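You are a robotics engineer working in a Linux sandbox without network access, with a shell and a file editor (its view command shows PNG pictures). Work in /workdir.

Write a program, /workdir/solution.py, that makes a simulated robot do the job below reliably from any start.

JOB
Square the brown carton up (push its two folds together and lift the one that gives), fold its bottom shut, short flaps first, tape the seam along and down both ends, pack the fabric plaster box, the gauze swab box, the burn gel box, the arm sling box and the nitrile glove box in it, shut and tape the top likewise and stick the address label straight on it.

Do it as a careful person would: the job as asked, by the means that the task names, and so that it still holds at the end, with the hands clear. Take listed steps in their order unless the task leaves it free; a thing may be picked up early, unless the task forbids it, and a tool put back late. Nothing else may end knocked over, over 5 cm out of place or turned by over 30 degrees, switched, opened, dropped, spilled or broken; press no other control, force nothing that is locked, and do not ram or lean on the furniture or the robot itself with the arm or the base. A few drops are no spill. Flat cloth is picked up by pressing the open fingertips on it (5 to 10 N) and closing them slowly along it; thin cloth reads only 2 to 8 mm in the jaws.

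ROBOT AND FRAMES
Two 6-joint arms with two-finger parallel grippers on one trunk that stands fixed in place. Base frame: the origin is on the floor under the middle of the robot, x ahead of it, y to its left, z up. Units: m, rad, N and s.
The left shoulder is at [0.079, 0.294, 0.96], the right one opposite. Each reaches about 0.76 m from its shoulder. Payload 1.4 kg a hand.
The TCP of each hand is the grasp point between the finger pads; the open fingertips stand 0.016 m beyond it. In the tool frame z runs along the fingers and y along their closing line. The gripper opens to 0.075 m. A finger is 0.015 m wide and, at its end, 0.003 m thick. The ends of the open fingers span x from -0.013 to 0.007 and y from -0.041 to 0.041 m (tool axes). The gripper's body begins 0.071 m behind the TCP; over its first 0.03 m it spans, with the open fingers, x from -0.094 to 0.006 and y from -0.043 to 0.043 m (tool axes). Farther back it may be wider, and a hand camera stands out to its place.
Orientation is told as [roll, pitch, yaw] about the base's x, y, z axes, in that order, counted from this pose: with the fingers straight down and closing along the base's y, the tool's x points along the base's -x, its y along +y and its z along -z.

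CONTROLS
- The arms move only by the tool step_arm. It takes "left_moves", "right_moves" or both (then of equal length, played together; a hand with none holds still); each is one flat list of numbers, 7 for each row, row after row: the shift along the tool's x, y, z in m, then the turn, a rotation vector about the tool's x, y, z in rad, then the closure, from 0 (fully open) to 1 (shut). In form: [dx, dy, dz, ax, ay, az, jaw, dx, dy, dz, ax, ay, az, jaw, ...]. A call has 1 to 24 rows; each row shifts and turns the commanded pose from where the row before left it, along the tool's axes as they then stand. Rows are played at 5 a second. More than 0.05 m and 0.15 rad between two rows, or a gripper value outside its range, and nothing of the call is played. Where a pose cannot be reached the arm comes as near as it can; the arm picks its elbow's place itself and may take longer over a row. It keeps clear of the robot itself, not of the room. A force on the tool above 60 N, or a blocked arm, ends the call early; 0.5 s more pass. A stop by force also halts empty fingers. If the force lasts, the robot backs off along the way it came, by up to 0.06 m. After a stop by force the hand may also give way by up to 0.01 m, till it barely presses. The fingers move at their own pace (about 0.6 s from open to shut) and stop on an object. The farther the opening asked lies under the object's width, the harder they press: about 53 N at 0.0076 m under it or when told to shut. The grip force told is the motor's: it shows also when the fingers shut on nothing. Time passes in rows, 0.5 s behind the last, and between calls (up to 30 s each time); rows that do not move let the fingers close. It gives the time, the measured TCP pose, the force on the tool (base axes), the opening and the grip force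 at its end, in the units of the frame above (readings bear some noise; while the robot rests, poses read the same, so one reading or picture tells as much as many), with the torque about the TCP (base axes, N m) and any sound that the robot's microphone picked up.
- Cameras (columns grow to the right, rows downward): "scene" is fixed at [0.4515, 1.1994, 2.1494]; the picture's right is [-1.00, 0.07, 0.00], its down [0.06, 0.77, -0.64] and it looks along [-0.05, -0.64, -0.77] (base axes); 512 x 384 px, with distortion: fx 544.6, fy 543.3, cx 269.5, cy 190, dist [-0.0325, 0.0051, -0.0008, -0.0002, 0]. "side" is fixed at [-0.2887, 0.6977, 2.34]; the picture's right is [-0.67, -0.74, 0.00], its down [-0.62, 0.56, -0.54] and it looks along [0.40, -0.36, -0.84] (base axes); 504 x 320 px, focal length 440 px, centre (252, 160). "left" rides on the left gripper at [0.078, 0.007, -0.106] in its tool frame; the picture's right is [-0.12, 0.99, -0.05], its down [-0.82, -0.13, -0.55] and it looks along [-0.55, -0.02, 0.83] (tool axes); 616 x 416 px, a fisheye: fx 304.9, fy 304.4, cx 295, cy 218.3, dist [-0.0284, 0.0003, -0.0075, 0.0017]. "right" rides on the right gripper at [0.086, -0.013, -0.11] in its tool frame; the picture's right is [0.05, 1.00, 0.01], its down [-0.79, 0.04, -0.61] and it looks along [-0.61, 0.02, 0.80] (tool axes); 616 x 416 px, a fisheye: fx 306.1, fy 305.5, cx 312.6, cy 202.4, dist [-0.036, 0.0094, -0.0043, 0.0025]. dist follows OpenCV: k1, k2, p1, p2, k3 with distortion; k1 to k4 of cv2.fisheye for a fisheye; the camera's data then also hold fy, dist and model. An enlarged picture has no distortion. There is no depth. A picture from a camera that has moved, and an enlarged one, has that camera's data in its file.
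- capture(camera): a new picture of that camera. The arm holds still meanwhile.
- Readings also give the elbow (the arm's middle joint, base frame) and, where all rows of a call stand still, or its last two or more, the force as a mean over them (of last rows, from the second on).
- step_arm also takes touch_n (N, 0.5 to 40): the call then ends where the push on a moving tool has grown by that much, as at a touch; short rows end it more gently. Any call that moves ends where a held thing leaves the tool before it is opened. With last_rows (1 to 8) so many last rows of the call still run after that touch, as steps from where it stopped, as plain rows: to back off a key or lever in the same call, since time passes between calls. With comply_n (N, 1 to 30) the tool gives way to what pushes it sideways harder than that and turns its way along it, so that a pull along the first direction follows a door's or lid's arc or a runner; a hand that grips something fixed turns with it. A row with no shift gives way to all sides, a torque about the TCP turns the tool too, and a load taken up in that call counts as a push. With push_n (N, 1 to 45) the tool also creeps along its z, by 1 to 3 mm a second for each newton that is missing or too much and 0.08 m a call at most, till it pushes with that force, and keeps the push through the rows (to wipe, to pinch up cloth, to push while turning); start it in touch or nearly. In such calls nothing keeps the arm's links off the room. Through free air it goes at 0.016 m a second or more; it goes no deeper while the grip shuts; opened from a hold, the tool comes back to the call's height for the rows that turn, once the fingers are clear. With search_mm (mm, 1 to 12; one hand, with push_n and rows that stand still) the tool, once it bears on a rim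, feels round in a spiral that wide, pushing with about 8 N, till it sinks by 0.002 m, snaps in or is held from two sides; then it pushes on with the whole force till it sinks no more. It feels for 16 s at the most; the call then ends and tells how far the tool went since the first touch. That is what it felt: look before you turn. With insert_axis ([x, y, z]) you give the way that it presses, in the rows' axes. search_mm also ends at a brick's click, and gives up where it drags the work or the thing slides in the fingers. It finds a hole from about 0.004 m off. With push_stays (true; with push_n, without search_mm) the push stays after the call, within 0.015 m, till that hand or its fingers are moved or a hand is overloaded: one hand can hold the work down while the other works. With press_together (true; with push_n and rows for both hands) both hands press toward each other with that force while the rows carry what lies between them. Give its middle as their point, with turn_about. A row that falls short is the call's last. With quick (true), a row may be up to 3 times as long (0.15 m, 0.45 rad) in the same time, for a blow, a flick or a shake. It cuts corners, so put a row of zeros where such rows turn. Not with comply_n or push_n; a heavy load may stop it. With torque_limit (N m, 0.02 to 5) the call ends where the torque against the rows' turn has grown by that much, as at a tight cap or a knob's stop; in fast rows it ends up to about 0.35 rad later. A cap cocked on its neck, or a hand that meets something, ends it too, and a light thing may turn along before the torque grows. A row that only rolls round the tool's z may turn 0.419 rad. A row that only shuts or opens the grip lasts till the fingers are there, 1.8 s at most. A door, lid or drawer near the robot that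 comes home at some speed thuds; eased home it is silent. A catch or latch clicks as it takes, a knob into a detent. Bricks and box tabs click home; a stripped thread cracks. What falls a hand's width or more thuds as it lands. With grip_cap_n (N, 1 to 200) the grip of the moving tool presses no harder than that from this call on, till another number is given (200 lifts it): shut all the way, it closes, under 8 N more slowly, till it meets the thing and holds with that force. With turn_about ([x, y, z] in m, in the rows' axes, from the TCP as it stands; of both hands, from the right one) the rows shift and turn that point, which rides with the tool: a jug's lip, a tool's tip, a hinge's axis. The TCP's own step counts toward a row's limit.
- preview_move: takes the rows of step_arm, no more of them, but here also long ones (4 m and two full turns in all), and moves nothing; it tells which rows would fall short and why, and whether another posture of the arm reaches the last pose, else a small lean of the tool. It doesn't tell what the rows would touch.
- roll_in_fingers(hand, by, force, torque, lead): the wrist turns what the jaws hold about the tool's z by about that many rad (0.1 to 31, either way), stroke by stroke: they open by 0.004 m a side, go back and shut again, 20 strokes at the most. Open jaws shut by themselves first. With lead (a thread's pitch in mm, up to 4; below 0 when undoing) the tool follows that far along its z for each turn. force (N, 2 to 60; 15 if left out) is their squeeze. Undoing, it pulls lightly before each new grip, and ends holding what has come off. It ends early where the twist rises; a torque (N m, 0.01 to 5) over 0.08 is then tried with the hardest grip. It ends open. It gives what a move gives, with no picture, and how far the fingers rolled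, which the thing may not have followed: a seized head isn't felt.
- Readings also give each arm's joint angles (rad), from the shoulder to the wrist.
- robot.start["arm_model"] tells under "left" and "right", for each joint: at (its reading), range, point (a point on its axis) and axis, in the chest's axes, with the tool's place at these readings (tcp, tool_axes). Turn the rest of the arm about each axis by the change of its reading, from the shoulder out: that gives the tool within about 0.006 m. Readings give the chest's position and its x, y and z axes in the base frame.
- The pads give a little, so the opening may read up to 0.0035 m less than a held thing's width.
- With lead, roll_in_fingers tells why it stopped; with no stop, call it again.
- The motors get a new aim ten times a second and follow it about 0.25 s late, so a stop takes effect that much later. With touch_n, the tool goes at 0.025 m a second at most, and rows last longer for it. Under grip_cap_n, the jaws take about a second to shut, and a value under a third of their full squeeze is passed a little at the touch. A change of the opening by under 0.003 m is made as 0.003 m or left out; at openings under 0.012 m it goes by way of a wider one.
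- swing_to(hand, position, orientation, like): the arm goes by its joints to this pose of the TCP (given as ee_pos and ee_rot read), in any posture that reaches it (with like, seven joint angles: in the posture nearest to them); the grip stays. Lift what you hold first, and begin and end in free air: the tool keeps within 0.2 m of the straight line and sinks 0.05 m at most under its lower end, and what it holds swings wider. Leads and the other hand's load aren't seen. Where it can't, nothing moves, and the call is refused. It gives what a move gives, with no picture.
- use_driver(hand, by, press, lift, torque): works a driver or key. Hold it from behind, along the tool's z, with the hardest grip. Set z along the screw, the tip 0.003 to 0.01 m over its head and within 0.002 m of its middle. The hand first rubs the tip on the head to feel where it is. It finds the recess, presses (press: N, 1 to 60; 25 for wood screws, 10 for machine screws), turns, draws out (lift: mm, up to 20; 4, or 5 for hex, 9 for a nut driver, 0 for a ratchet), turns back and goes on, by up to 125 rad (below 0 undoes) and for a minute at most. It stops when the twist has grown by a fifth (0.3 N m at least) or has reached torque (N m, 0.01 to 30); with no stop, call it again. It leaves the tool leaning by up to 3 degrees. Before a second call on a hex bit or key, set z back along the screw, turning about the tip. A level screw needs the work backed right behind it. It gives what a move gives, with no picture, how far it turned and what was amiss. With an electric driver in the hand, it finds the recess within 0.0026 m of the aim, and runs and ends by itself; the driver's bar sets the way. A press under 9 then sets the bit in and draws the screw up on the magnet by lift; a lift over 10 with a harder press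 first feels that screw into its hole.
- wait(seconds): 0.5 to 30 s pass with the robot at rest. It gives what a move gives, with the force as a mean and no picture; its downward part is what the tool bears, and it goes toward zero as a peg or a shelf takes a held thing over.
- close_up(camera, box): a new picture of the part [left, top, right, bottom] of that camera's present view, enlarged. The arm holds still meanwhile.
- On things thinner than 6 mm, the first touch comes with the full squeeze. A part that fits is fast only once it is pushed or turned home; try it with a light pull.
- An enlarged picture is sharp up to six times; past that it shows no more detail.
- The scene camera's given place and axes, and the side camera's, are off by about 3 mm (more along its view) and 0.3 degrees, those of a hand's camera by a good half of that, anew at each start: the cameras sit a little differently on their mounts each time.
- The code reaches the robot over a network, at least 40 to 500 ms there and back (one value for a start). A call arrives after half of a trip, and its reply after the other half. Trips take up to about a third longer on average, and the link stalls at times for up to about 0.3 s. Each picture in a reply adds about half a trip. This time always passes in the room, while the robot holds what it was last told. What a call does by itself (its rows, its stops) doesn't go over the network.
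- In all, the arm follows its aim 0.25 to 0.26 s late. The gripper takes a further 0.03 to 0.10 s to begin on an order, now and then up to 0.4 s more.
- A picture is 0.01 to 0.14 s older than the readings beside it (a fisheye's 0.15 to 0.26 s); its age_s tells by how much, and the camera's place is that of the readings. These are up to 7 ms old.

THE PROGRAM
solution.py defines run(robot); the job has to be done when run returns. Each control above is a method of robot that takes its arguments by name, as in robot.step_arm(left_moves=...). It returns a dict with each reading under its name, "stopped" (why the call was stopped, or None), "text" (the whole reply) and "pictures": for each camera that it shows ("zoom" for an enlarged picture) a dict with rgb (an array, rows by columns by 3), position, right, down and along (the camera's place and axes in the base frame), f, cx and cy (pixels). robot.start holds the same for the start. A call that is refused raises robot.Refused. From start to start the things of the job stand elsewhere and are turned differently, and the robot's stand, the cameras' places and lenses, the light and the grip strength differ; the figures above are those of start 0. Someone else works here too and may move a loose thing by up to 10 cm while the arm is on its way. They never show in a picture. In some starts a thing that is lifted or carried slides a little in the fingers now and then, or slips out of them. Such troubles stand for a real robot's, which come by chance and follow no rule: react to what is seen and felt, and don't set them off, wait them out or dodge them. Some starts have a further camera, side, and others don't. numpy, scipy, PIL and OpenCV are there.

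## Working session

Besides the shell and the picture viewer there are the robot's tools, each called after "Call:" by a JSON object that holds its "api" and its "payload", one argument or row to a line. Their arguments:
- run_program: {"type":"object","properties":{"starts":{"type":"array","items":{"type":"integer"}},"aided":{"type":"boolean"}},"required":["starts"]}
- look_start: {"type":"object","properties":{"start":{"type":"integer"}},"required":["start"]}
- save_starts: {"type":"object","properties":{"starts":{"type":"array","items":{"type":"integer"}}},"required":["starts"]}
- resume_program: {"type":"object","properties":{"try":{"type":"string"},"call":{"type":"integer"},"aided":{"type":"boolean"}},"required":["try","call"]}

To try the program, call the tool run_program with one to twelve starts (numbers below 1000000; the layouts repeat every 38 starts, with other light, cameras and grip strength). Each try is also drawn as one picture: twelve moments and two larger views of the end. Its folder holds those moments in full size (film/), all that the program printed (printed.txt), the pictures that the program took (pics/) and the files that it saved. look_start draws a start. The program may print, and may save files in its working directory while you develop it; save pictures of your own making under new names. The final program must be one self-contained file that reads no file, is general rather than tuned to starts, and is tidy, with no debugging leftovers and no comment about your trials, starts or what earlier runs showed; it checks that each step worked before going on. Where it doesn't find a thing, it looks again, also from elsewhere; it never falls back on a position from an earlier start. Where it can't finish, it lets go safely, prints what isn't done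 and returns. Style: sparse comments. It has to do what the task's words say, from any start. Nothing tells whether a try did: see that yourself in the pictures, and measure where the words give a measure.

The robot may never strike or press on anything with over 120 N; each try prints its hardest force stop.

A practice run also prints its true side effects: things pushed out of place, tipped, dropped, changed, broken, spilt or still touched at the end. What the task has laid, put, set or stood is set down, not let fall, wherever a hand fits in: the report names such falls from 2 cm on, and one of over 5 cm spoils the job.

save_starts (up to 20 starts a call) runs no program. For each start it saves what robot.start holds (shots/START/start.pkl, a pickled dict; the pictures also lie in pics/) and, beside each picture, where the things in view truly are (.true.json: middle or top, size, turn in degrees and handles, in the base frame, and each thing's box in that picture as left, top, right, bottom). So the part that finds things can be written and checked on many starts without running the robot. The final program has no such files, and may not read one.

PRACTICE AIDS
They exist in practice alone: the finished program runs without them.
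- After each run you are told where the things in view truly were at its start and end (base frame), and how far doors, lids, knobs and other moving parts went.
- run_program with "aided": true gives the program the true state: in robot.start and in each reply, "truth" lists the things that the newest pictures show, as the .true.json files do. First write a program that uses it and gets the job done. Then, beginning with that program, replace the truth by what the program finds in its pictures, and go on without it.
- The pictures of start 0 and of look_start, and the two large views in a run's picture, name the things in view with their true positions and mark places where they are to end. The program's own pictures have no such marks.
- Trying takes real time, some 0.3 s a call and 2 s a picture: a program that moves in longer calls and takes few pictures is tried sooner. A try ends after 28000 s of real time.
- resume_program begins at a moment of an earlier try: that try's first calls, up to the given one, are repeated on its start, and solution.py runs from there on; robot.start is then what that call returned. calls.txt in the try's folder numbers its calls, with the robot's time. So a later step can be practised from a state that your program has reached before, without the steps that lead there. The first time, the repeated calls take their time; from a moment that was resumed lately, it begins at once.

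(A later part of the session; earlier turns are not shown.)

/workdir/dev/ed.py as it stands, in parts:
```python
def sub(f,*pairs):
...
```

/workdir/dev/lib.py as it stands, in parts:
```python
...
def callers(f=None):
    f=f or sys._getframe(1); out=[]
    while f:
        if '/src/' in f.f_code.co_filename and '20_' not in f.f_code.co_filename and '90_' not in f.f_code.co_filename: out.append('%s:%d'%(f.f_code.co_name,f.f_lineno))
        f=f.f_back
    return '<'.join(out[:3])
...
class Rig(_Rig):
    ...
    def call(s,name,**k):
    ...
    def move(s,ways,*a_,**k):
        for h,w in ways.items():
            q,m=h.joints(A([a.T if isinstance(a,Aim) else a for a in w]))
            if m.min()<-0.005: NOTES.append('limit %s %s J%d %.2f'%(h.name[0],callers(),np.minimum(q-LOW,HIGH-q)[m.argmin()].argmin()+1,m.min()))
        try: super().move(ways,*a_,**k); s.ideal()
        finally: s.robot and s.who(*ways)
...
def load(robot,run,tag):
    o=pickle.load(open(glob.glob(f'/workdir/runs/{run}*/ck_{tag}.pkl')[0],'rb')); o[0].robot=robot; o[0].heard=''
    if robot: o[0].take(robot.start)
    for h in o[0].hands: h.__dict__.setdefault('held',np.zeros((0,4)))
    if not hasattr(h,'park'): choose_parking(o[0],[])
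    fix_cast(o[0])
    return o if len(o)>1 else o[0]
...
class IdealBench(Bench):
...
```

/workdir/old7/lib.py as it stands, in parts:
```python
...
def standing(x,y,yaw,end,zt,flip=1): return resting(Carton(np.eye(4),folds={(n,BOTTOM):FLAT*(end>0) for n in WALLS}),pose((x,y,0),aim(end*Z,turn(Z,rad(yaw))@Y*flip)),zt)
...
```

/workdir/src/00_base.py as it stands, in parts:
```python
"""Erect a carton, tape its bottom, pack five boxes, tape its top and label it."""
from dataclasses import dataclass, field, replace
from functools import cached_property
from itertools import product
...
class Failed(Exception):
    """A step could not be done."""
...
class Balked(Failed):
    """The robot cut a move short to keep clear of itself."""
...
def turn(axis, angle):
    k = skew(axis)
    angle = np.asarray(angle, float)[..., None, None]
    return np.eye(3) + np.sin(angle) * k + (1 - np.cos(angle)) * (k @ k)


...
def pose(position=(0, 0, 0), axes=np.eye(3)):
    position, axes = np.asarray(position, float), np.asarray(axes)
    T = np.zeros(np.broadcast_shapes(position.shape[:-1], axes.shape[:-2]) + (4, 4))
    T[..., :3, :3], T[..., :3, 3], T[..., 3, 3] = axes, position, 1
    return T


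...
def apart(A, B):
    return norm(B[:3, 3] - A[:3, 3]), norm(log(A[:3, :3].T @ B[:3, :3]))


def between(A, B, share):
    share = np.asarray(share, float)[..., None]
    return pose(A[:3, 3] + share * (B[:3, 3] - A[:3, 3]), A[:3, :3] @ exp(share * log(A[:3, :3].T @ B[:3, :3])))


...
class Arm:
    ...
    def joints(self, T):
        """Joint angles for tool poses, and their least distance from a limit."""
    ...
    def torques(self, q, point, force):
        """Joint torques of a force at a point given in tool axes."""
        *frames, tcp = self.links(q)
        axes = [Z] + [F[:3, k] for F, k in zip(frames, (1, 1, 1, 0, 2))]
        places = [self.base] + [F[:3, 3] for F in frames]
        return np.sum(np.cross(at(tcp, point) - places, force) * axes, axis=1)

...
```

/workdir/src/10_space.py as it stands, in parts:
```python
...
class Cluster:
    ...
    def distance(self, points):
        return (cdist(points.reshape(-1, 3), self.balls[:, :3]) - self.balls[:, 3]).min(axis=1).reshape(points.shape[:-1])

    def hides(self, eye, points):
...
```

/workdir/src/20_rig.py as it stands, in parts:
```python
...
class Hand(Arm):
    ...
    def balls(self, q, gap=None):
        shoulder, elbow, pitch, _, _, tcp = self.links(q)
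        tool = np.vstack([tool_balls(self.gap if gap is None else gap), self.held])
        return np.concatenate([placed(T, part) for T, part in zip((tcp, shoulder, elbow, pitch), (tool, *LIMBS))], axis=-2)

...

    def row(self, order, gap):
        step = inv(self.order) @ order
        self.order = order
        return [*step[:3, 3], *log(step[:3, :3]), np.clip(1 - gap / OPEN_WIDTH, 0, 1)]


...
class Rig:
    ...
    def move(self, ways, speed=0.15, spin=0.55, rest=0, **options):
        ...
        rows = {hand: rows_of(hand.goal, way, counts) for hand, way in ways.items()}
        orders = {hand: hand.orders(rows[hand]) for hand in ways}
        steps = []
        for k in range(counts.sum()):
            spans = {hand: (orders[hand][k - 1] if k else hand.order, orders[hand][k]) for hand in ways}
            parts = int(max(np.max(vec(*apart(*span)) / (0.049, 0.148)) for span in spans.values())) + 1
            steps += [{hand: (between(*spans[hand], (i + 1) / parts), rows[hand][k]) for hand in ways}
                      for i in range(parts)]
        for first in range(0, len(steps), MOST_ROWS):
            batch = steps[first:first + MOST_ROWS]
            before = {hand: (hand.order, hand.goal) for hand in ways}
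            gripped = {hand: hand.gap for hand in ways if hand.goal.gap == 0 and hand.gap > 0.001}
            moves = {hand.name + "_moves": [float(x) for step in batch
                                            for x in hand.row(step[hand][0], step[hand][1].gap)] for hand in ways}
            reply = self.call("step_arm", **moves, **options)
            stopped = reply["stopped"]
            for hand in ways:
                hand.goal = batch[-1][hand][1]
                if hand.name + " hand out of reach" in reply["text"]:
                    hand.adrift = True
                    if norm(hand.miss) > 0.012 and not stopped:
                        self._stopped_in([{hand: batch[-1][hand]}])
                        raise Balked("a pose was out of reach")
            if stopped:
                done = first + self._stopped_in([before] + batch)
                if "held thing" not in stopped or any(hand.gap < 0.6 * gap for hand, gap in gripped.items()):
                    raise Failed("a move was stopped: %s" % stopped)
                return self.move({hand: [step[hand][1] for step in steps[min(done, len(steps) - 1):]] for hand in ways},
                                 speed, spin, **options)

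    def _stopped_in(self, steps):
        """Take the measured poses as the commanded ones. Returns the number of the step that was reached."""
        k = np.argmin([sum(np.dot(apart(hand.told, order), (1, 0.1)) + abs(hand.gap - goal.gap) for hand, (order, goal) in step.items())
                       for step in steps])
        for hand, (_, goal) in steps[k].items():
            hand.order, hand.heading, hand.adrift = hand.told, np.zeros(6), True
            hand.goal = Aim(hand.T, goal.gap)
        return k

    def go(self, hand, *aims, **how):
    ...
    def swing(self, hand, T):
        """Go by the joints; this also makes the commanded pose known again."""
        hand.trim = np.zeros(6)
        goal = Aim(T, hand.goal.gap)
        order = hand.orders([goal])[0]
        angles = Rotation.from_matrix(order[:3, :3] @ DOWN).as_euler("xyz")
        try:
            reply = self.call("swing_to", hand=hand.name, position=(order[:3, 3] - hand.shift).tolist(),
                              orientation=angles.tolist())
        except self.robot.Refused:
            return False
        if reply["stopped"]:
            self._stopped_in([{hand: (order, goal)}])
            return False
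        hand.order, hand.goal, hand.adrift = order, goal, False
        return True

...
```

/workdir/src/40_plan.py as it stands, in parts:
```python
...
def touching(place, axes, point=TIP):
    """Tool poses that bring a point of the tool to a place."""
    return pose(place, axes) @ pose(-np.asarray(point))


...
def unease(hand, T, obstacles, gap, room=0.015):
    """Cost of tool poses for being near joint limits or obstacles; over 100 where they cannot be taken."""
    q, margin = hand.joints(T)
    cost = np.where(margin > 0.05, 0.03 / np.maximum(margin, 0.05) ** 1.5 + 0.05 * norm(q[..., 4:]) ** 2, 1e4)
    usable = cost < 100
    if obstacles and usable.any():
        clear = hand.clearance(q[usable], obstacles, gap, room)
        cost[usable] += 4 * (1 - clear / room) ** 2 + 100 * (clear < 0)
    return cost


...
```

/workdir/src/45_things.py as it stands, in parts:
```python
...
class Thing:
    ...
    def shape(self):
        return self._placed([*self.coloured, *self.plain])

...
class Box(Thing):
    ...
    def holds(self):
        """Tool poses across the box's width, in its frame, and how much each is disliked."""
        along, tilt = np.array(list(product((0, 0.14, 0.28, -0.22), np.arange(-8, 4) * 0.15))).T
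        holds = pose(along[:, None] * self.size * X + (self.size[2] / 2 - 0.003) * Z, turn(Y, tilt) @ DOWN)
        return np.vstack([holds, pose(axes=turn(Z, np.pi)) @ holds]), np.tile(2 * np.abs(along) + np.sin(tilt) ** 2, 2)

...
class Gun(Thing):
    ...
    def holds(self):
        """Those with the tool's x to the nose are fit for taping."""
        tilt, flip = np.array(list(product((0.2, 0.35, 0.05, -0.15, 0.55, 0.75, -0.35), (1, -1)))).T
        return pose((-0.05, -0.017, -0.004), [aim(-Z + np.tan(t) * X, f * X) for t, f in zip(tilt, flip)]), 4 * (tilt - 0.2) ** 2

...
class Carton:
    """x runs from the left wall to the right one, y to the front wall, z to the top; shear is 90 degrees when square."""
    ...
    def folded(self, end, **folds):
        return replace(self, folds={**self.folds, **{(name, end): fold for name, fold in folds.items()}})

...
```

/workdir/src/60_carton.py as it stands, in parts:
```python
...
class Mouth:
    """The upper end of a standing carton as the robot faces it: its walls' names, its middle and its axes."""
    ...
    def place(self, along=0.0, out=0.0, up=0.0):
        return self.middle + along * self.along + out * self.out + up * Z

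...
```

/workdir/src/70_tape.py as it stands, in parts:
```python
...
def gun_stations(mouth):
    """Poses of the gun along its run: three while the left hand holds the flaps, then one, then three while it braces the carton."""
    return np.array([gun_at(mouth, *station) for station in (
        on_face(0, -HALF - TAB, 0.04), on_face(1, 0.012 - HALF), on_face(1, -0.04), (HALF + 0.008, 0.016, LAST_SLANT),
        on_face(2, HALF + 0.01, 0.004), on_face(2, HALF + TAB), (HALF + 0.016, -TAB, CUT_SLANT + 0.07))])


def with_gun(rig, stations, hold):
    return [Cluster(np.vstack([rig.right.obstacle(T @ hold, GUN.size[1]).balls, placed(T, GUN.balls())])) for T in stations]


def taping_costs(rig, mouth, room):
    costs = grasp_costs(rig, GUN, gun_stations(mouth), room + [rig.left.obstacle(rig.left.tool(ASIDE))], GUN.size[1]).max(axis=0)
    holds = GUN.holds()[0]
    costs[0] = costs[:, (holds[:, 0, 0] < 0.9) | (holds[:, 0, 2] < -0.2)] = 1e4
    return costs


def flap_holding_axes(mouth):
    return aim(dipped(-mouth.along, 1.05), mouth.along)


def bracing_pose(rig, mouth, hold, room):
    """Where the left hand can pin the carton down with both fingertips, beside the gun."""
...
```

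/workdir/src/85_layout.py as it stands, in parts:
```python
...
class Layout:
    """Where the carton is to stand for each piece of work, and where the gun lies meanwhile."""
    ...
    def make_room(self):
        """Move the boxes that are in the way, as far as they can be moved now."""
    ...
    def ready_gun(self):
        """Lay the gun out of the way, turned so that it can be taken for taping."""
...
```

```bash
cd /workdir; sed -n 321,331p runs/096_start109/calls.txt; sed -n 330,334p runs/096_start45/calls.txt; dev/who 096_start45 330 335 | cut -c1-300;  dev/who 096_start45 359 367 | cut -c1-330; sed -n 359,367p runs/096_start45/calls.txt
```

```text
321 536.5 s step_arm
322 538.6 s step_arm
323 539.5 s step_arm
324 539.7 s close_up
325 540.7 s step_arm
326 542.2 s step_arm
327 545.3 s step_arm
328 549.5 s step_arm
329 550.4 s swing_to
330 554.3 s step_arm
331 555.6 s swing_to
330 653.7 s step_arm
331 655.9 s step_arm
332 658.0 s step_arm
333 659.7 s step_arm
334 661.1 s step_arm
330 brace:148 l[446 -97 937] g49.0 F[-1. 1.3 3.4] e[1 -2 2]
331 brace:148 l[446 -101 939] g49.0 F[-0.8 0.5 12.3] e[1 1 -1]
332 brace:148 left hand OOR: row 6 (row 6: the arm would meet the other arm; short by 0.01 m and 0.035 rad) l[446 -101 940] g49.0 F[-1.1 0.1 23.2] e[1 2 -1]
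333 go:83 rip r[245 49 1064] g21.7 F[-4.5 3.7 3. ] e[-3 2 -12] l[446 -103 940] g49.0 F[2. -3.1 22.8] e[1 4 -2]
334 go:83 r[246 50 1065] g21.7 F[-6.6 3.6 6.5] e[-4 -4 -22] l[446 -103 940] g49.0 F[2.3 -2.9 22.7] e[1 4 -2]
335 go:83 r[246 52 1064] g21.7 F[-7.1 3.4 9.1] e[-7 -6 -29] l[446 -104 941] g49.0 F[2.5 -2.9 22.5] e[1 5 -2]
359 go:83 snap r[273 18 1032] g21.7 F[-1.8 1.3 2.7] e[11 3 15] l[446 -102 940] g49.0 F[-0.1 -1.1 22.8] e[1 3 -1]
360 go:83 right hand OOR: row 9 (row 9: the arm would meet the other arm; short by 0.007 m and 0.035 rad) r[251 43 1051] g21.7 F[8.8 2.8 -6.9] e[1 1 8] l[446 -102 939] g4
361 hover:88 right hand OOR: row 1 (row 1: the arm would meet the other arm; short by 0.007 m and 0.035 rad) r[251 43 1050] g21.7 F[17.3 5.2 -15.2] e[2 0 9]
362 hover:88 right hand OOR: row 1 (row 1: the arm would meet the other arm; short by 0.009 m and 0.052 rad) r[251 43 1050] g21.7 F[26.4 7.9 -24.2] e[2 -1 10]
363 hover:88 right hand OOR: row 1 (row 1: the arm would meet the other arm; short by 0.009 m and 0.052 rad) r[251 43 1054] g21.7 F[-0.1 -0.5 4.7] e[0 0 0]
365 passes:87 right hand OOR: row 1 (row 1: the arm would meet the other arm; short by 0.045 m and 0.14 rad) l[442 -94 927] g49.0 F[0.1 0.5 -1.7] e[3 -9 12] r[251 43 1049
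366 withdraw:185 left hand OOR: row 1 (row 1: the arm would meet the other arm; short by 0.007 m and 0.0 rad) l[442 -97 930] g49.0 F[0. 0. 0.] e[0 0 0]
367 withdraw:185 r[238 -31 1119] g21.7 F[78.9 62. -28.6] e[-25 21 20]
359 699.0 s step_arm
360 701.8 s step_arm
361 702.9 s step_arm
362 704.1 s step_arm
363 705.2 s step_arm
364 705.6 s close_up
365 707.1 s step_arm
366 708.3 s step_arm
367 710.9 s step_arm
```

```bash
cd /workdir
cat dev/ed.py; cat src/45_things.py src/47_bench.py
```

```text
def sub(f,*pairs):
    import glob
    f=f if '/' in f else glob.glob('/workdir/src/'+f+'*')[0]; s=open(f).read()
    for a,b in zip(pairs[::2],pairs[1::2]):
        if '...' in a and s.count(a)==0:
            p,q=a.split('.....'); assert s.count(p)==1,(f,p,s.count(p)); i=s.index(p); j=s.index(q,i+len(p))+len(q); s=s[:i]+b+s[j:]
        else:
            assert s.count(a)==1,(f,a,s.count(a)); s=s.replace(a,b)
    open(f,'w').write(s)


# ---------------------------------------------------------------- the things

CARD = 0.003
LENGTH, WIDTH, FLAP = 0.22, 0.15, 0.076
HALF, HALF_WIDTH = 0.1135, 0.0785
LONG_PIVOT, SHORT_PIVOT = 0.0505, 0.047
WALLS = ("front", "right", "back", "left")
BOTTOM, TOP = -1, 1
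FLAPS = list(product(WALLS, (BOTTOM, TOP)))
FLAT = np.pi / 2

BROWN = Colour((0.15, -0.24), (0.33, -0.52), 0.05)
WHITE = Colour((-0.01, -0.02), (0.04, -0.07), 0.05, 5.0)
RED = Colour((0.45, -0.07), (1.15, -0.15), 0.12)


def nudged(T, x):
    """Shifted by x[:3] and turned about z, y and x by as much as follows."""
    return pose(T[:3, 3] + x[:3], exp(np.r_[x[3:6], 0, 0][2::-1]) @ T[:3, :3])


def doubt(place, shear=0.02, bottom=0.03, top=0.03):
    """How far a carton may be from where it is thought to be, and its flaps from their angles."""
    return vec(place, place, 0.001, 7 * place, shear, *[bottom, top] * 4)


def lowest(thing):
    return min(block.corners[:, 2].min() for block in thing.blocks())


def resting(thing, T, height):
    thing = replace(thing, T=T)
    return replace(thing, T=shifted(T, (height - lowest(thing)) * Z))


@dataclass
class Thing:
    """A rigid thing: the parts that have its colour, its other parts with clear edges, and the rest of its bulk."""
    name: str
    colour: Colour
    coloured: list
    plain: list = ()
    bulk: list = ()
    T: np.ndarray = field(default_factory=pose)
    mass: float = 0.0
    spread = vec(0.006, 0.006, 0.0007, 0.08)

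    def _placed(self, parts):
        return [replace(part, T=self.T @ part.T) for part in parts]

    def painted(self):
        return self._placed(self.coloured)

    def shape(self):
        return self._placed([*self.coloured, *self.plain])

    def blocks(self):
        return self.shape() + self._placed(self.bulk)

    def varied(self, x):
        return replace(self, T=nudged(self.T, x))

    @property
    def size(self):
        return self.coloured[0].size


class Box(Thing):
    opening, squeeze, half_turn = OPEN_WIDTH, 5.0, np.pi / 2

    def holds(self):
        """Tool poses across the box's width, in its frame, and how much each is disliked."""
        along, tilt = np.array(list(product((0, 0.14, 0.28, -0.22), np.arange(-8, 4) * 0.15))).T
        holds = pose(along[:, None] * self.size * X + (self.size[2] / 2 - 0.003) * Z, turn(Y, tilt) @ DOWN)
        return np.vstack([holds, pose(axes=turn(Z, np.pi)) @ holds]), np.tile(2 * np.abs(along) + np.sin(tilt) ** 2, 2)

    def balls(self):
        radius = self.size[2] / 2
        x, y, _ = np.maximum(self.size / 2 - 0.8 * radius, 0)
        return np.vstack([string((-x, side, 0), (x, side, 0), radius, 3) for side in (-y, y)])

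    def varied(self, x):
        return replace(self, T=nudged(self.T, x[:6]), coloured=[Block(pose(), self.size * (1 + np.sum(x[6:])))])


class Gun(Thing):
    """The tape gun lies on its side: x runs to its nose, z up from the middle of the roll."""
    opening, squeeze, half_turn = 0.06, 200, np.pi

    def holds(self):
        """Those with the tool's x to the nose are fit for taping."""
        tilt, flip = np.array(list(product((0.2, 0.35, 0.05, -0.15, 0.55, 0.75, -0.35), (1, -1)))).T
        return pose((-0.05, -0.017, -0.004), [aim(-Z + np.tan(t) * X, f * X) for t, f in zip(tilt, flip)]), 4 * (tilt - 0.2) ** 2

    def balls(self):
        return np.vstack([string((-0.14, -0.017, 0), (-0.04, -0.017, 0), 0.017, 5), string((0.1, -0.04, 0), (0.125, -0.045, 0), 0.033, 2),
                          [(*(ROLL + 0.026 * turn(Z, k * np.pi / 4) @ X), 0.033) for k in range(8)]])


class Label(Thing):
    """x runs from the free end to the end that rests on the feeder."""
    opening, squeeze, half_turn = 0.04, 200, np.pi / 2

    def holds(self):
        bearing, flip = np.array(list(product(np.arange(-0.9, 0.91, 0.15), (1, -1)))).T
        return pose((-0.045, 0, 0), [aim(turn(Z, b) @ X, f * turn(Z, b) @ Y) for b, f in zip(bearing, flip)]), 3 * bearing ** 2

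    def balls(self):
        return np.vstack([string((-0.02, y, 0), (0.04, y, -0.025), 0.01, 3) for y in (-0.024, 0.024)])


@dataclass
class Carton:
    """x runs from the left wall to the right one, y to the front wall, z to the top; shear is 90 degrees when square."""
    T: np.ndarray
    shear: float = np.pi / 2
    folds: dict = field(default_factory=dict)
    name, colour, half_turn, spread = "carton", BROWN, np.pi / 2, doubt(0.006)

    def wall(self, name):
        """A frame in the wall's middle with y outward and z to the top, and the wall's length."""
        slant = WIDTH * vec(np.cos(self.shear), -np.sin(self.shear), 0)
        corners = vec(-LENGTH / 2, WIDTH / 2, 0) + np.array([0 * X, LENGTH * X, LENGTH * X + slant, slant, 0 * X])
        a, b = corners[WALLS.index(name):][:2]
        return self.T @ pose((a + b) / 2, aim(Z, b - a)) @ pose((0, 0.002, 0)), norm(b - a)

    def flap(self, name, end, fold=None):
        """A frame in the middle of the flap's crease with y out of its outer face and z to its free edge."""
        T, length = self.wall(name)
        fold = self.folds.get((name, end), 0) if fold is None else fold
        pivot = LONG_PIVOT if length > 0.2 else SHORT_PIVOT
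        return T @ pose((0, 0, end * pivot), np.diag([end, 1, end]) @ turn(X, fold)), length - 0.006

    def folds_at(self):
        """The middles of the two edges along which the carton was laid flat."""
        return at(self.T, [(-LENGTH / 2, WIDTH / 2, 0),
                           (LENGTH / 2 + WIDTH * np.cos(self.shear), WIDTH * (0.5 - np.sin(self.shear)), 0)])

    def folded(self, end, **folds):
        return replace(self, folds={**self.folds, **{(name, end): fold for name, fold in folds.items()}})

    def panels(self):
        out = {}
        for name in WALLS:
            T, length = self.wall(name)
            out[name] = Block(T, vec(length, CARD, 2 * (LONG_PIVOT if length > 0.2 else SHORT_PIVOT)))
            for end in (BOTTOM, TOP):
                T, length = self.flap(name, end)
                out[name, end] = Block(T @ pose((0, 0, FLAP / 2)), vec(length, CARD, FLAP))
        return out

    def blocks(self, *touched, slack=0.012):
        return [replace(block, slack=slack * (key in touched)) for key, block in self.panels().items()]

    shape = painted = blocks

    def varied(self, x):
        folds = {flap: self.folds.get(flap, 0) + change for flap, change in zip(FLAPS, x[5:])}
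        return Carton(nudged(self.T, x[:4]), self.shear + np.sum(x[4:5]), {**self.folds, **folds})


BOXES = [Box(name, colour, [Block(pose(), vec(*size))]) for name, colour, size in (
    ("nitrile glove box", Colour((0.13, 0.28), (0.32, 0.7)), (0.077, 0.046, 0.031)),
    ("arm sling box", Colour((-0.45, 0), (-1.1, 0)), (0.077, 0.05, 0.029)),
    ("burn gel box", RED, (0.091, 0.033, 0.029)),
    ("fabric plaster box", Colour((0.27, -0.36), (0.6, -0.9)), (0.082, 0.048, 0.025)),
    ("gauze swab box", WHITE, (0.067, 0.052, 0.036)))]

ROLL, ROLLER, ROLLER_RADIUS = vec(0.0355, 0.01, 0), vec(0.1415, -0.049, 0), 0.012
GUN = Gun("tape gun", RED, [Block(pose((-0.0875, -0.017, 0.001)), vec(0.127, 0.021, 0.029)), Drum(pose(ROLL), vec(0.072, 0.072, 0.048))],
          [Drum(pose(ROLL), vec(0.107, 0.107, 0.048)), Drum(pose(ROLLER - 0.002 * Z), vec(0.023, 0.023, 0.052))],
          [Block(pose((0.11, -0.039, -0.002)), vec(0.08, 0.044, 0.054))], mass=0.48)
LABEL = Label("address label", WHITE, [Block(pose(), vec(0.096, 0.064, 0))])
FEEDER = Label("label feeder", WHITE, LABEL.coloured, [Block(pose((0.039, 0, -0.038)), vec(0.106, 0.118, 0.073))])
LEAFLET = Thing("leaflet", WHITE, [Block(pose(axes=turn(Y, 0.532)) @ pose((0, 0, 0.1505)), vec(0.002, 0.42, 0.301))], (),
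                [Block(pose((0.105, 0, 0.01)), vec(0.18, 0.4, 0.02))])
TABLE = Thing("table", WHITE, [Block(pose(), vec(0.541, 1.096, 0))])


# ---------------------------------------------------------------- finding the things

IN_HAND = vec(0.004, 0.004, 0.004, 0.04, 0.04, 0.04)


def corners_of(parts, margin=0.0):
    return np.vstack([replace(part, size=part.size + 2 * margin).corners for part in parts])


class Bench:
    """What is known of the table and the things on it."""

    def __init__(self, rig, views, points):
        self.rig, self.things, self.walls, self.zones, self.packed = rig, {}, [], [], {}
        self.area = Block(pose((0.6, 0, 0.8)), vec(1.0, 1.9, 0.8))
        self.table = np.percentile(points[np.all(np.abs(points - (0.45, 0, 0.75)) < (0.3, 0.6, 0.15), axis=1), 2], 25) - 0.015
        flat = Carton(pose(axes=aim(X, -Y)), rad(2))
        flat = self.discover(views, replace(flat, T=shifted(flat.T, -flat.folds_at().mean(axis=0))), 0.9, (0.006, 0.006, 0.006, 0.02))
        self.table = lowest(flat)

        chart = Chart(views, self.area, self.table, TRUNK, 0.02)
        tints = chart.tones[(chart.weights > 0.02) & (norm(chart.points - flat.T[:3, 3]) < 0.3), 1:]
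        tint = np.median(tints[tints[:, 1] - tints[:, 0] > 0.12], axis=0)
        self.discover(views, replace(TABLE, colour=Colour(0.85 * tint, 1.3 * tint, 0.04)), 0.6, (0.01, 0.01, 0.001, 0.02))
        self.set_table(self.things.pop(TABLE.name))

        self.discover(views, LEAFLET, 0.8, (0.015, 0.015, 0.001, 0.04))
        self.discover(views, FEEDER, 1.2, (0.006, 0.006, 0.002, 0.08))
        self.discover(views, GUN, np.pi, (0.006, 0.006, 0.002, 0.05))
        for box in BOXES:
            self.discover(views, box, np.pi / 2, (0.005, 0.005, 0.002, 0.1, 0, 0, 0.03))

    def set_table(self, top):
        """The table stands in a corner, with walls behind it and at its right end."""
        self.area = Block(top.T, top.size + 0.8 * Z)
        self.top = Block(pose((*top.T[:2, 3], self.table - 0.05), top.T[:3, :3]), top.size + 0.1 * Z)
        self.walls = [Block(top.T @ pose(side * (top.size / 2 + 0.05)), 3 - 2.9 * np.abs(side)) for side in (X, -Y)]
        choose_parking(self.rig, self.walls)

    @property
    def carton(self):
        return self.things[Carton.name]

    @property
    def gun(self):
        return self.things[GUN.name]

    @property
    def boxes(self):
        return [thing for thing in self.things.values() if isinstance(thing, Box)]

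    def note(self, thing):
        self.things[thing.name] = thing
        return thing

    def others(self, *things):
        left_out = [thing.name for thing in (*things, *(hand.thing for hand in self.rig.hands)) if thing]
        return [block for name, thing in self.things.items() if name not in left_out for block in thing.blocks()]

    def room(self, *things):
        """All obstacles but the given things and those in the hands, the table first."""
        return [self.top, *self.walls, *self.others(*things)]

    def kept_free(self, thing):
        return [zone for user, zone in self.zones if user != thing.name]

    def margin(self, points):
        """How far points are inside the table's edges."""
        return (self.top.size / 2 - np.abs(at(inv(self.top.T), points[..., :3])))[..., :2].min(axis=-1)

    def places(self, yaws, step=0.025):
        """Level frames all over the part of the table that is within reach."""
        spots = np.array(list(product(np.arange(0.22, 0.7, step), np.arange(-0.75, 0.75, step), [self.table])))
        return pose(spots[self.margin(spots) > 0.03, None], turn(Z, yaws)).reshape(-1, 4, 4)

    def fitted(self, views, thing, spread, trust=0.0):
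        """The thing as the pictures show it, and how sure that is: 1 is enough. With trust, edges can make up for colour."""
        hiders = self.others(thing) + TRUNK
        found, support = fit(views, thing, np.asarray(spread), hiders)
        share = found.colour.share(views, found.painted(), hiders)
        if DEBUG: DEBUG(self, views, thing, found, support, share)
        return found, support / 0.27 * np.clip(share / 0.35, trust, 1)

    def likeliest(self, views, guesses, spread, trust=0.0):
        return max((self.fitted(views, guess, spread, trust) for guess in guesses), key=lambda pair: pair[1])

    def candidates(self, views, thing, most_yaw):
        """Where on the table the thing may be, as it now stands but turned by up to so much."""
        thing = resting(thing, pose(axes=thing.T[:3, :3]), self.table)
        corners = corners_of(thing.painted())
        radius, low, high = norm(corners[:, :2]).max(), corners[:, 2].min(), corners[:, 2].max()
        cell = 0.005 if radius < 0.18 else 0.01
        levels = np.linspace(low, high, 3) if high - low > 0.07 else [min(part.corners[:, 2].max() for part in thing.painted())]
        charts = [Chart(views, self.area, level, self.others(thing) + TRUNK, cell) for level in levels]
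        for T in search(charts, thing.colour, thing.painted(), np.arange(-most_yaw, most_yaw, 1.5 * cell / radius)):
            yield replace(thing, T=T @ thing.T)

    def discover(self, views, thing, most_yaw, spread):
        """Find a thing for the first time."""
        for side in (1, -1, 0):
            found, sure = self.likeliest(views, self.candidates(views, thing, most_yaw), spread)
            if sure >= 1:
                return self.note(found)
            if side and LEAFLET.name in self.things:
                views += self.peek(replace(found, T=pose(at(self.area.T, (0, 0.35 * side, 0.03)))))
        raise Failed("the %s is not to be found" % thing.name)

    def pictures(self, guesses, margin):
        """Enlarged pictures of a thing from the cameras that have the best view of it."""
        points, hiders = edges_of(guesses[0].shape())[:, :3], self.others(guesses[0]) + TRUNK
        corners = np.vstack([corners_of(guess.shape(), margin) for guess in guesses])
        shares = {name: self.rig.camera(name).sees(points, hiders).mean() for name in (*self.rig.fixed, "left", "right")}
        views, total = [], 0.0
        for name in sorted(shares, key=lambda name: -shares[name] - 0.3 * (name in self.rig.fixed)):
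            if shares[name] > 0.25 and total < 1.2:
                views.append(self.rig.look(name, corners))
                total += shares[name]
        return [view for view in views if view]

    def peek(self, thing):
        """Bring an empty hand's camera to where it has a new view of a thing. Returns the whole picture in a list."""
        middle, points, room = thing.T[:3, 3], edges_of(thing.shape())[::3, :3], self.room()
        eyes = middle + np.array([turn(Z, bearing) @ vec(-out, 0, up) for bearing, (out, up)
                                  in product(np.arange(-1.8, 1.81, 0.45), ((0.1, 0.3), (0.22, 0.28), (0.33, 0.26)))])
        cameras = np.array([pose(eye, aim(middle - eye, Z) @ turn(Z, np.arange(12) * np.pi / 6) @ turn(X, -0.3)) for eye in eyes])
        hidden = [np.any([hider.hides(eye, points) for hider in self.others(thing)], axis=0).mean() for eye in eyes]
        plans = []
        for hand in self.rig.hands:
            T = cameras @ inv(hand.mount)
            cost = unease(hand, T, room + TRUNK + [self.rig.other(hand).obstacle()], OPEN_WIDTH, 0.05)
            cost += (20 * vec(*hidden) + 8 * (norm(eyes - hand.lens.T[:3, 3]) < 0.12))[:, None] + 100 * hand.busy
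            plans.append((cost.min(), hand, T.reshape(-1, 4, 4)[cost.argmin()]))
        cost, hand, T = min(plans, key=lambda plan: plan[0])
        if cost >= 100:
            return []
        travel(self.rig, hand, T, room)
        self.rig.grip(hand, OPEN_WIDTH)
        return [self.rig.look(hand.name)]

    def glance(self, *guesses, spread=None):
        """Look at a thing where it should be, without moving. Returns it as it is, or None."""
        spread = guesses[0].spread if spread is None else spread
        views = self.pictures(guesses, 0.01 + 2 * spread[0])
        found, sure = self.likeliest(views, guesses, spread, 0.5)
        if spread[0] > 0.008:
            found, sure = self.fitted(views, found, 0.5 * spread, 0.5)
        return found if sure >= 1 else None

    def seek(self, *guesses, spread=None):
        """Search the table for a thing, if need be from other places."""
        spread = guesses[0].spread if spread is None else spread
        for attempt in range(4):
            if attempt:
                self.peek(guesses[0])
            near = Block(pose(guesses[0].T[:3, 3]), vec(0.45, 0.45 + 0.3 * attempt, 0.1)).corners
            views = [self.rig.look(name, near) for name in self.rig.fixed] + [self.rig.look(hand.name) for hand in self.rig.hands]
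            views = [view for view in views if view]
            candidates = [candidate for guess in guesses for candidate in self.candidates(views, guess, guess.half_turn)]
            best, sure = self.likeliest(views, [guesses[0], *candidates], spread)
            found = sure > 0.7 and self.glance(best, spread=spread)
            if found:
                return self.note(found)
        raise Failed("the %s is not to be found" % guesses[0].name)

    def find(self, *guesses, spread=None):
        return self.note(self.glance(*guesses, spread=spread) or self.seek(*guesses, spread=spread))

    def confirm(self, thing):
        """Find a thing again just before it is touched."""
        found = self.find(thing)
        if np.any(vec(*apart(found.T, thing.T)) > (0.015, 0.15)):
            raise Moved("the %s is no longer where it was" % thing.name)
        return found

    def see_held(self, hand):
        """Check how a thing sits in the fingers."""
        if hand.gap < 0.5 * hand.thing.size[1]:
            raise Failed("the %s has slipped out of the fingers" % hand.thing.name)
        found = self.glance(replace(hand.thing, T=hand.T @ inv(hand.hold)), spread=IN_HAND)
        if found:
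            hand.hold = inv(found.T) @ hand.T

    def review(self):
        """Look whether the loose things are still where they were."""
        views = [self.rig.look(name) for name in (*self.rig.fixed, "left", "right")]
        for thing in (self.gun, *self.boxes):
            hiders, points = self.others(thing) + TRUNK, edges_of(thing.painted())[:, :3]
            clear = [view for view in views if view.sees(points, hiders).mean() > 0.7]
            if clear and thing.colour.share(clear, thing.painted(), hiders) < 0.2:
                self.find(thing)
```

```bash
cd /workdir; cat > dev/t1.py <<'E'
from ed import *
sub('00','"""Erect a carton, tape its bottom, pack five boxes, tape its top and label it."""\n','"""Erect a carton, tape its bottom, pack five boxes, tape its top and label it."""\nimport re\n')
sub('20','''        for first in range(0, len(steps), MOST_ROWS):.....        return k
''','''        for first in range(0, len(steps), MOST_ROWS):
            played = self.play(steps[first:first + MOST_ROWS], options)
            if played is not None:
                return self.move({hand: [step[hand][1] for step in steps[first + played:]] for hand in ways}, speed, spin, **options)

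    def play(self, steps, options):
        """Send rows. A row that falls short is the last one. After a false alarm, returns how many were played whole."""
        steps = [{hand: (hand.order, hand.goal) for hand in steps[0]}] + steps
        gripped = {hand: hand.gap for hand in steps[0] if hand.goal.gap == 0 and hand.gap > 0.001}
        moves = {hand.name + "_moves": [float(x) for step in steps[1:] for x in hand.row(*step[hand])] for hand in steps[0]}
        reply = self.call("step_arm", **moves, **options)
        for name, row, short in re.findall(r"(left|right) hand out of reach\\D*(\\d+)(?:.*short by ([\\d.]+) m)?", reply["text"]):
            for hand, (order, goal) in steps[int(row)].items():
                if hand.name == name:
                    last = steps[int(row) - 1][hand][0]
                    hand.order = between(order, last, min(1, float(short or 0) / (apart(order, last)[0] + 1e-6)))
                    hand.goal, hand.adrift = goal, True
                elif hand.order is steps[-1][hand][0]:
                    hand.order, hand.goal = order, goal
        if reply["stopped"]:
            k = np.argmin([sum(np.dot(apart(hand.T, goal.T), (1, 0.1)) + abs(hand.gap - goal.gap) for hand, (_, goal) in step.items())
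                           for step in steps])
            for hand, (_, goal) in steps[k].items():
                hand.halt(goal.gap)
            if "held thing" not in reply["stopped"] or any(hand.gap < 0.6 * gap for hand, gap in gripped.items()):
                raise Failed("a move was stopped: %s" % reply["stopped"])
            return min(k, len(steps) - 2)
        if any(apart(hand.order, order)[0] > 0.012 for hand, (order, _) in steps[-1].items()):
            raise Balked("a pose was out of reach")
        return None
''','''    def row(self, order, gap):
        step = inv(self.order) @ order
        self.order = order
        return [*step[:3, 3], *log(step[:3, :3]), np.clip(1 - gap / OPEN_WIDTH, 0, 1)]
''','''    def row(self, order, goal):
        step = inv(self.order) @ order
        self.order, self.goal = order, goal
        return [*step[:3, 3], *log(step[:3, :3]), np.clip(1 - goal.gap / OPEN_WIDTH, 0, 1)]

    def halt(self, gap):
        """After a stop, the measured pose is the commanded one."""
        self.order, self.heading, self.adrift = self.told, np.zeros(6), True
        self.goal = Aim(self.T, gap)
''','self._stopped_in([{hand: (order, goal)}])','hand.halt(goal.gap)')
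sub('40','''    q, margin = hand.joints(T)
    cost =''','''    if T.size > 16 * 6000 and len(T) > 1:
        return np.concatenate([unease(hand, part, obstacles, gap, room) for part in np.array_split(T, 2)])
    q, margin = hand.joints(T)
    cost =''')
E
dev/py t1.py; cat > dev/t1.py <<'E'
from lib import *
import lib, resource
b,w,lay=load(None,'096_start39','0')
w.__class__=IdealBench
last=[0]
def tr(f,e,a):
    if e=='return':
        m=resource.getrusage(0).ru_maxrss>>10
        if m>last[0]+40: print(m,callers(f),{k:v.shape for k,v in f.f_locals.items() if isinstance(v,np.ndarray) and v.size>1e6}); last[0]=m
sys.setprofile(tr)
lay.make_room(); lay.ready_gun(); Layout(b,w)
E
dev/py t1.py
```

```text
106 pose:82<make_room:104 {}
154 distance:56<clearance:101<find_place:24 {'a': (7260, 375)}
266 distance:56<clearance:101<unease:52 {}
389 distance:56<clearance:101<unease:52 {'a': (42845, 375)}
519 distance:56<clearance:104<unease:52 {}
895 distance:56<clearance:104<unease:52 {'a': (131274, 375)}
Exception ignored in: <function _removeHandlerRef at 0x7f2d817c6ca0>
Traceback (most recent call last):
  File "/workdir/dev/t1.py", line 8, in tr
TypeError: 'NoneType' object is not callable
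```

```bash
cd /workdir; cat > dev/t1.py <<'E'
from ed import *
sub('20','''                    last = steps[int(row) - 1][hand][0].....goal, True
''','''                    last, before = steps[int(row) - 1][hand]
                    share = min(1, float(short or 0) / (apart(order, last)[0] + 1e-6))
                    hand.order, hand.goal = between(order, last, share), replace(goal, T=between(goal.T, before.T, share))
                    hand.adrift = True
''')
sub('10','''        return (cdist(points.reshape(-1, 3), self.balls[:, :3]) - self.balls[:, 3]).min(axis=1).reshape(points.shape[:-1])
''','''        parts = np.array_split(points.reshape(-1, 3), points.size // 3000 + 1)
        return np.hstack([(cdist(part, self.balls[:, :3]) - self.balls[:, 3]).min(axis=1) for part in parts]).reshape(points.shape[:-1])
''')
E
dev/py t1.py; cat > dev/t2.py <<'E'
from lib import *
w=IdealBench(30); b=w.rig; L,R=b.hands; room=[w.top]; hold0=GUN.holds()[0]
def ordered(h,T,push,pt=TIP): q=h.joints(T)[0]; return q+h.torques(q,pt,push)/STIFFNESS
def one(a):
    end,x,y,yaw=a
    m=Mouth(standing(Carton(pose()).folded(BOTTOM, **dict.fromkeys(WALLS, FLAT * (end == TOP))), pose((x,y,w.table),turn(Z,rad(yaw))), end)); m=Mouth(m.folded(FLAT,FLAT,FLAT))
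    c=taping_costs(b,m,room)[1]
    if c.min()>100: return '   gun   '
    hold=hold0[c.argmin()]
    holding = touching(m.place(0.04), flap_holding_axes(m))
    if unease(L, holding[None], room + with_gun(b, gun_stations(m)[:3], hold), 0.05)[0]>100: return '   hld   '
    try: T,cost=bracing_pose(b,m,hold,room)
    except NoRoom: return '   brc   '
    ql=ordered(L,T,-16*Z+4*m.along); qr=ordered(R,gun_stations(m)[4]@hold,5*Z,inv(hold)[:3,3])
    qr=qr+R.torques(qr,at(inv(hold),ROLLER),-1.5*m.along)/STIFFNESS
    B=L.balls(ql),R.balls(qr); D=cdist(B[0][:,:3],B[1][:,:3])-B[0][:,3:]-B[1][:,3]
    return '%3d/%2d/%2d'%(D.min()*1000,cost*10,c.min()*10)
from multiprocessing import Pool
print(w.table)
for end in (BOTTOM,TOP):
    for y in (-.12,-.04,.04,.12):
        for x in (.40,.45,.50):
            with Pool(2) as p: print(end,x,y,' | '.join(p.map(one,[(end,x,y,yaw) for yaw in (30,40,50,60,70,80)])))
E
dev/py t2.py
```

```text
0.744
-1 0.4 -0.12    brc    | -13/26/ 1 |  38/ 9/ 2 |  61/ 9/ 2 |  80/ 9/ 6 |    gun   
-1 0.45 -0.12    brc    |  20/40/ 1 |   7/10/ 1 |  44/ 9/ 2 |    gun    |    gun   
-1 0.5 -0.12    hld    |    brc    |  41/39/ 1 |    hld    |    gun    |    gun   
-1 0.4 -0.04    brc    |    brc    |  29/13/ 2 |  53/ 8/ 2 |  76/ 8/ 1 |  98/ 8/15
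-1 0.45 -0.04    brc    |    brc    |  30/27/ 1 |  19/ 9/ 1 |  47/ 9/ 3 |    gun   
-1 0.5 -0.04    brc    |    brc    |  13/33/ 1 |  16/ 9/ 3 |  49/ 9/20 |    gun   
-1 0.4 0.04    brc    |    brc    |    brc    |   9/18/ 7 |  42/ 8/ 2 |  71/ 8/ 3
-1 0.45 0.04    brc    |    brc    |    brc    |  31/24/ 1 |  43/ 8/ 3 |    gun   
-1 0.5 0.04    brc    |    brc    |    brc    |  34/31/ 3 |    gun    |    gun   
-1 0.4 0.12    gun    |    gun    |    gun    |    brc    |   7/26/ 6 |  34/ 8/ 7
-1 0.45 0.12    brc    |    brc    |    brc    |    brc    |   9/31/ 7 |    gun   
-1 0.5 0.12    gun    |    brc    |    brc    | -15/34/ 7 |    gun    |    gun   
1 0.4 -0.12  -8/ 9/ 9 |    gun    |    gun    |    gun    |    gun    |    gun   
1 0.45 -0.12 -38/34/ 1 |  -7/11/ 1 |  17/ 9/ 4 |  54/ 9/24 |    gun    |    gun   
1 0.5 -0.12    brc    |  12/41/ 1 |  -5/12/ 1 |  33/10/ 4 |    gun    |    gun   
1 0.4 -0.04    brc    |    gun    |    gun    |    gun    |    gun    |    gun   
1 0.45 -0.04    brc    | -14/21/ 1 |  10/ 9/ 4 |  47/ 8/22 |    gun    |    gun   
1 0.5 -0.04    brc    | -34/32/ 1 |   1/ 9/ 1 |  34/ 9/ 2 |    gun    |    gun   
1 0.4 0.04    brc    |    gun    |    gun    |    gun    |    gun    |    gun   
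1 0.45 0.04    brc    |    brc    |    brc    |   1/11/22 |    gun    |    gun   
1 0.5 0.04    brc    |    brc    | -21/24/ 1 |  11/ 9/ 3 |    gun    |    gun   
1 0.4 0.12    gun    |    gun    |    gun    |    gun    |    gun    |    gun   
1 0.45 0.12    gun    |    brc    |    brc    |    gun    |    gun    |    gun   
1 0.5 0.12    brc    |    brc    |    brc    | -15/29/11 |    gun    |    gun   
```

```bash
cd /workdir; grep -E "roll " runs/096_start{76,45,98,109}/log.txt | cut -d/ -f2- | tr '\n' ';' | sed 's/log.txt://g; s/096_start//g'; echo; dev/who 096_start76 350 374 | cut -c1-110; dev/who 096_start45 336 358 | cut -c1-70
```

```text
76/317 roll 0 True 8 calls off [ 4 -2  0];76/328 roll 1 True 10 calls off [ 4 -2 -1];76/351 roll 1 True 19 calls off [ 4 -2  2];76/370 roll 2 True 8 calls off [1 0 2];76/724 roll 0 True 8 calls off [1 0 0];76/735 roll 1 True 10 calls off [1 0 0];76/757 roll 1 True 19 calls off [1 0 2];76/776 roll 2 True 8 calls off [-3  3  2];76/860 roll 0 True 8 calls off [ 2 -2  0];76/872 roll 1 True 10 calls off [ 2 -2  0];76/895 roll 1 True 19 calls off [ 2 -2  3];76/910 roll 2 True 8 calls off [-2  2  3];76/991 roll 0 True 8 calls off [ 3 -2  0];76/1002 roll 1 True 10 calls off [ 3 -2  0];76/1025 roll 1 True 19 calls off [ 3 -2  4];76/1040 roll 2 True 8 calls off [-2  1  4];45/289 roll 0 True 8 calls off [ 5 -5  0];45/300 roll 1 True 10 calls off [ 5 -5 -1];45/323 roll 1 True 19 calls off [ 5 -5  3];45/356 roll 2 False 24 calls off [ 6 -6  3];45/437 roll 0 True 8 calls off [ 4 -4  0];45/451 roll 1 True 10 calls off [ 4 -4  0];45/474 roll 1 True 19 calls off [ 4 -4  4];45/556 roll 0 True 8 calls off [ 5 -5  0];45/567 roll 1 True 10 calls off [ 5 -5 -1];45/590 roll 1 True 19 calls off [ 5 -5  2];98/359 roll 0 False 22 calls off [ 6 -6  0];98/379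 roll 1 False 18 calls off [ 6 -6  1];98/401 roll 1 False 18 calls off [ 6 -6  4];98/548 roll 0 False 22 calls off [ 6 -4  0];98/567 roll 1 False 18 calls off [ 6 -4 -1];98/589 roll 1 False 18 calls off [ 6 -4  3];98/687 roll 0 False 22 calls off [11 -5  0];109/278 roll 0 True 8 calls off [ 4 -4  0];109/290 roll 1 True 10 calls off [ 4 -4 -1];109/313 roll 1 True 19 calls off [ 4 -4  2];
350 go:83 rip r[246 87 1073] g21.8 F[0.1 -0.5 7.2] e[-1 0 -1]
351 go:83 r[243 89 1073] g21.8 F[1.7 0.1 6.4] e[-2 0 0]
352 go:83 r[218 102 1058] g21.8 F[0.5 0.4 0. ] e[-3 2 -7]
353 hover:88 r[217 103 1048] g21.8 F[1.5 0.7 -0.4] e[-1 1 3]
354 hover:88 r[215 104 1048] g21.8 F[1.4 0.8 -0. ] e[0 0 3]
355 hover:88 r[215 103 1048] g21.8 F[1.3 0.7 0. ] e[0 2 2]
356 travel:147 l[454 6 971] g49.9 F[0.1 0.1 0.6] e[-3 1 -3]
357 reach:179 l[456 0 946] g49.9 F[0.2 0. 0.4] e[-1 -2 -1]
358 reach:180 l[453 -2 941] g49.9 F[0.1 0.1 -0.2] e[2 0 4]
359 reach:180 l[455 -1 946] g49.9 F[-0.6 0.8 1.6] e[0 0 0]
360 brace:148 l[452 1 935] g49.9 F[-1. 1.2 4.3] e[3 -3 3]
361 brace:148 l[454 1 936] g49.9 F[-0.6 1.4 13.2] e[2 -3 2]
362 brace:148 l[452 1 935] g49.9 F[0.4 0.9 22.5] e[3 -3 3]
363 go:83 rip r[217 101 1053] g21.8 F[-4.6 2.7 0.8] e[4 -2 -1] l[454 0 935] g49.9 F[4. -1.2 22.5] e[1 -2 2]
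364 go:83 r[217 102 1044] g21.8 F[-3.7 2.5 0.5] e[2 -1 -1] l[452 -1 936] g49.9 F[4.2 -1. 22.1] e[3 0 2]
365 go:83 rip r[217 102 1036] g21.8 F[-4.2 2. 1. ] e[1 2 0] l[452 -1 935] g49.9 F[4.3 -0.8 22.2] e[3 -1 2]
366 go:83 r[217 102 1032] g21.8 F[-4.4 1.5 0.9] e[1 2 -2] l[452 -1 935] g49.9 F[4.4 -0.6 22. ] e[3 0 2]
367 go:83 r[217 101 1024] g21.8 F[-4.8 1.3 1.8] e[1 2 0] l[452 -1 935] g49.9 F[4.6 -0.3 22.1] e[3 0 3]
368 go:83 r[217 101 1018] g21.8 F[-4.9 0.9 1.7] e[1 2 0] l[452 -1 935] g49.9 F[4.7 0.1 22.2] e[3 0 2]
369 go:83 r[217 101 1012] g21.8 F[-3.6 1.4 0.9] e[1 1 0] l[452 -1 935] g49.9 F[4.8 0.2 22.1] e[3 0 3]
370 go:83 rip r[217 102 1011] g21.8 F[-4. 1.1 1.1] e[1 1 0] l[452 -1 935] g49.9 F[4.8 0.2 22.1] e[3 0 3]
371 go:83 r[215 105 1011] g21.8 F[-0.7 -0.1 1.3] e[1 -4 0] l[451 -1 935] g49.9 F[2. 1.9 22.4] e[4 -1 2]
372 go:83 r[235 93 1029] g21.8 F[0.2 0.5 0.7] e[0 -3 0] l[451 -1 935] g49.9 F[2. 1.8 22.4] e[4 -1 2]
373 go:83 r[256 82 1045] g21.8 F[0.8 0.9 0.2] e[-3 -4 -3] l[451 -1 935] g49.9 F[2. 1.8 22.4] e[4 -1 2]
374 go:83 r[276 71 1058] g21.8 F[2. 2.7 -2.2] e[-1 -8 -3] l[451 -1 935] g49.9 F[2. 1.8 22.4] e[4 -1 2]
336 go:83 r[246 53 1063] g21.7 F[-6.3 4. 10.3] e[-10 -11 -35] l[446 -1
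337 go:83 r[246 55 1062] g21.7 F[-5.9 4.3 11. ] e[-12 -14 -42] l[446 -
338 go:83 r[246 57 1062] g21.7 F[-6.3 4.4 12.4] e[-15 -15 -49] l[447 -
339 go:83 r[244 53 1062] g21.7 F[-3.4 5. 5.2] e[-3 -5 -12] l[446 -103 
340 go:83 r[246 51 1065] g21.7 F[-5.6 4.7 7.4] e[-5 -5 -22] l[446 -103
341 go:83 r[246 52 1065] g21.7 F[-5.8 4.6 8.5] e[-8 -8 -29] l[446 -104
342 go:83 r[247 53 1065] g21.7 F[-6.1 4.8 10.1] e[-11 -11 -35] l[446 -
343 go:83 r[247 55 1064] g21.7 F[-6.2 4.8 10.4] e[-12 -13 -41] l[446 -
344 go:83 r[246 55 1064] g21.7 F[-7.1 4.7 12. ] e[-14 -14 -48] l[446 -
345 go:83 r[243 53 1061] g21.7 F[-4.4 5.7 6.2] e[-4 -5 -12] l[446 -104
346 go:83 r[245 53 1063] g21.7 F[-5.6 5.4 7.1] e[-5 -6 -21] l[447 -103
347 go:83 r[246 53 1064] g21.7 F[-6.7 5.3 9. ] e[-8 -8 -28] l[446 -104
348 go:83 r[245 53 1064] g21.7 F[-7.6 5.3 10.4] e[-9 -10 -35] l[446 -1
349 go:83 r[245 54 1063] g21.7 F[-7.9 5.3 11.3] e[-11 -12 -41] l[447 -
350 go:83 r[244 56 1062] g21.7 F[-9.3 5.2 12.9] e[-12 -13 -48] l[447 -
351 go:83 r[242 52 1061] g21.7 F[-6.1 6. 6.8] e[-4 -3 -13] l[447 -104 
352 go:83 r[244 53 1062] g21.7 F[-7.5 5.6 7.9] e[-5 -5 -21] l[446 -104
353 go:83 r[244 54 1062] g21.7 F[-8. 5.6 9. ] e[-7 -6 -28] l[446 -104 
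354 go:83 r[244 55 1062] g21.7 F[-8.5 5.6 10.3] e[-9 -9 -35] l[446 -10
355 go:83 r[244 56 1062] g21.7 F[-9. 5.6 11.4] e[-11 -12 -41] l[446 -1
356 go:83 r[244 56 1062] g21.7 F[-9.7 5.6 12.7] e[-13 -13 -48] l[446 -
357 go:83 r[241 50 1001] g21.7 F[-3.7 1.7 5. ] e[6 0 13] l[447 -101 94
358 go:83 r[258 33 1017] g21.7 F[0.2 1.6 0.3] e[9 4 16] l[446 -102 940
```

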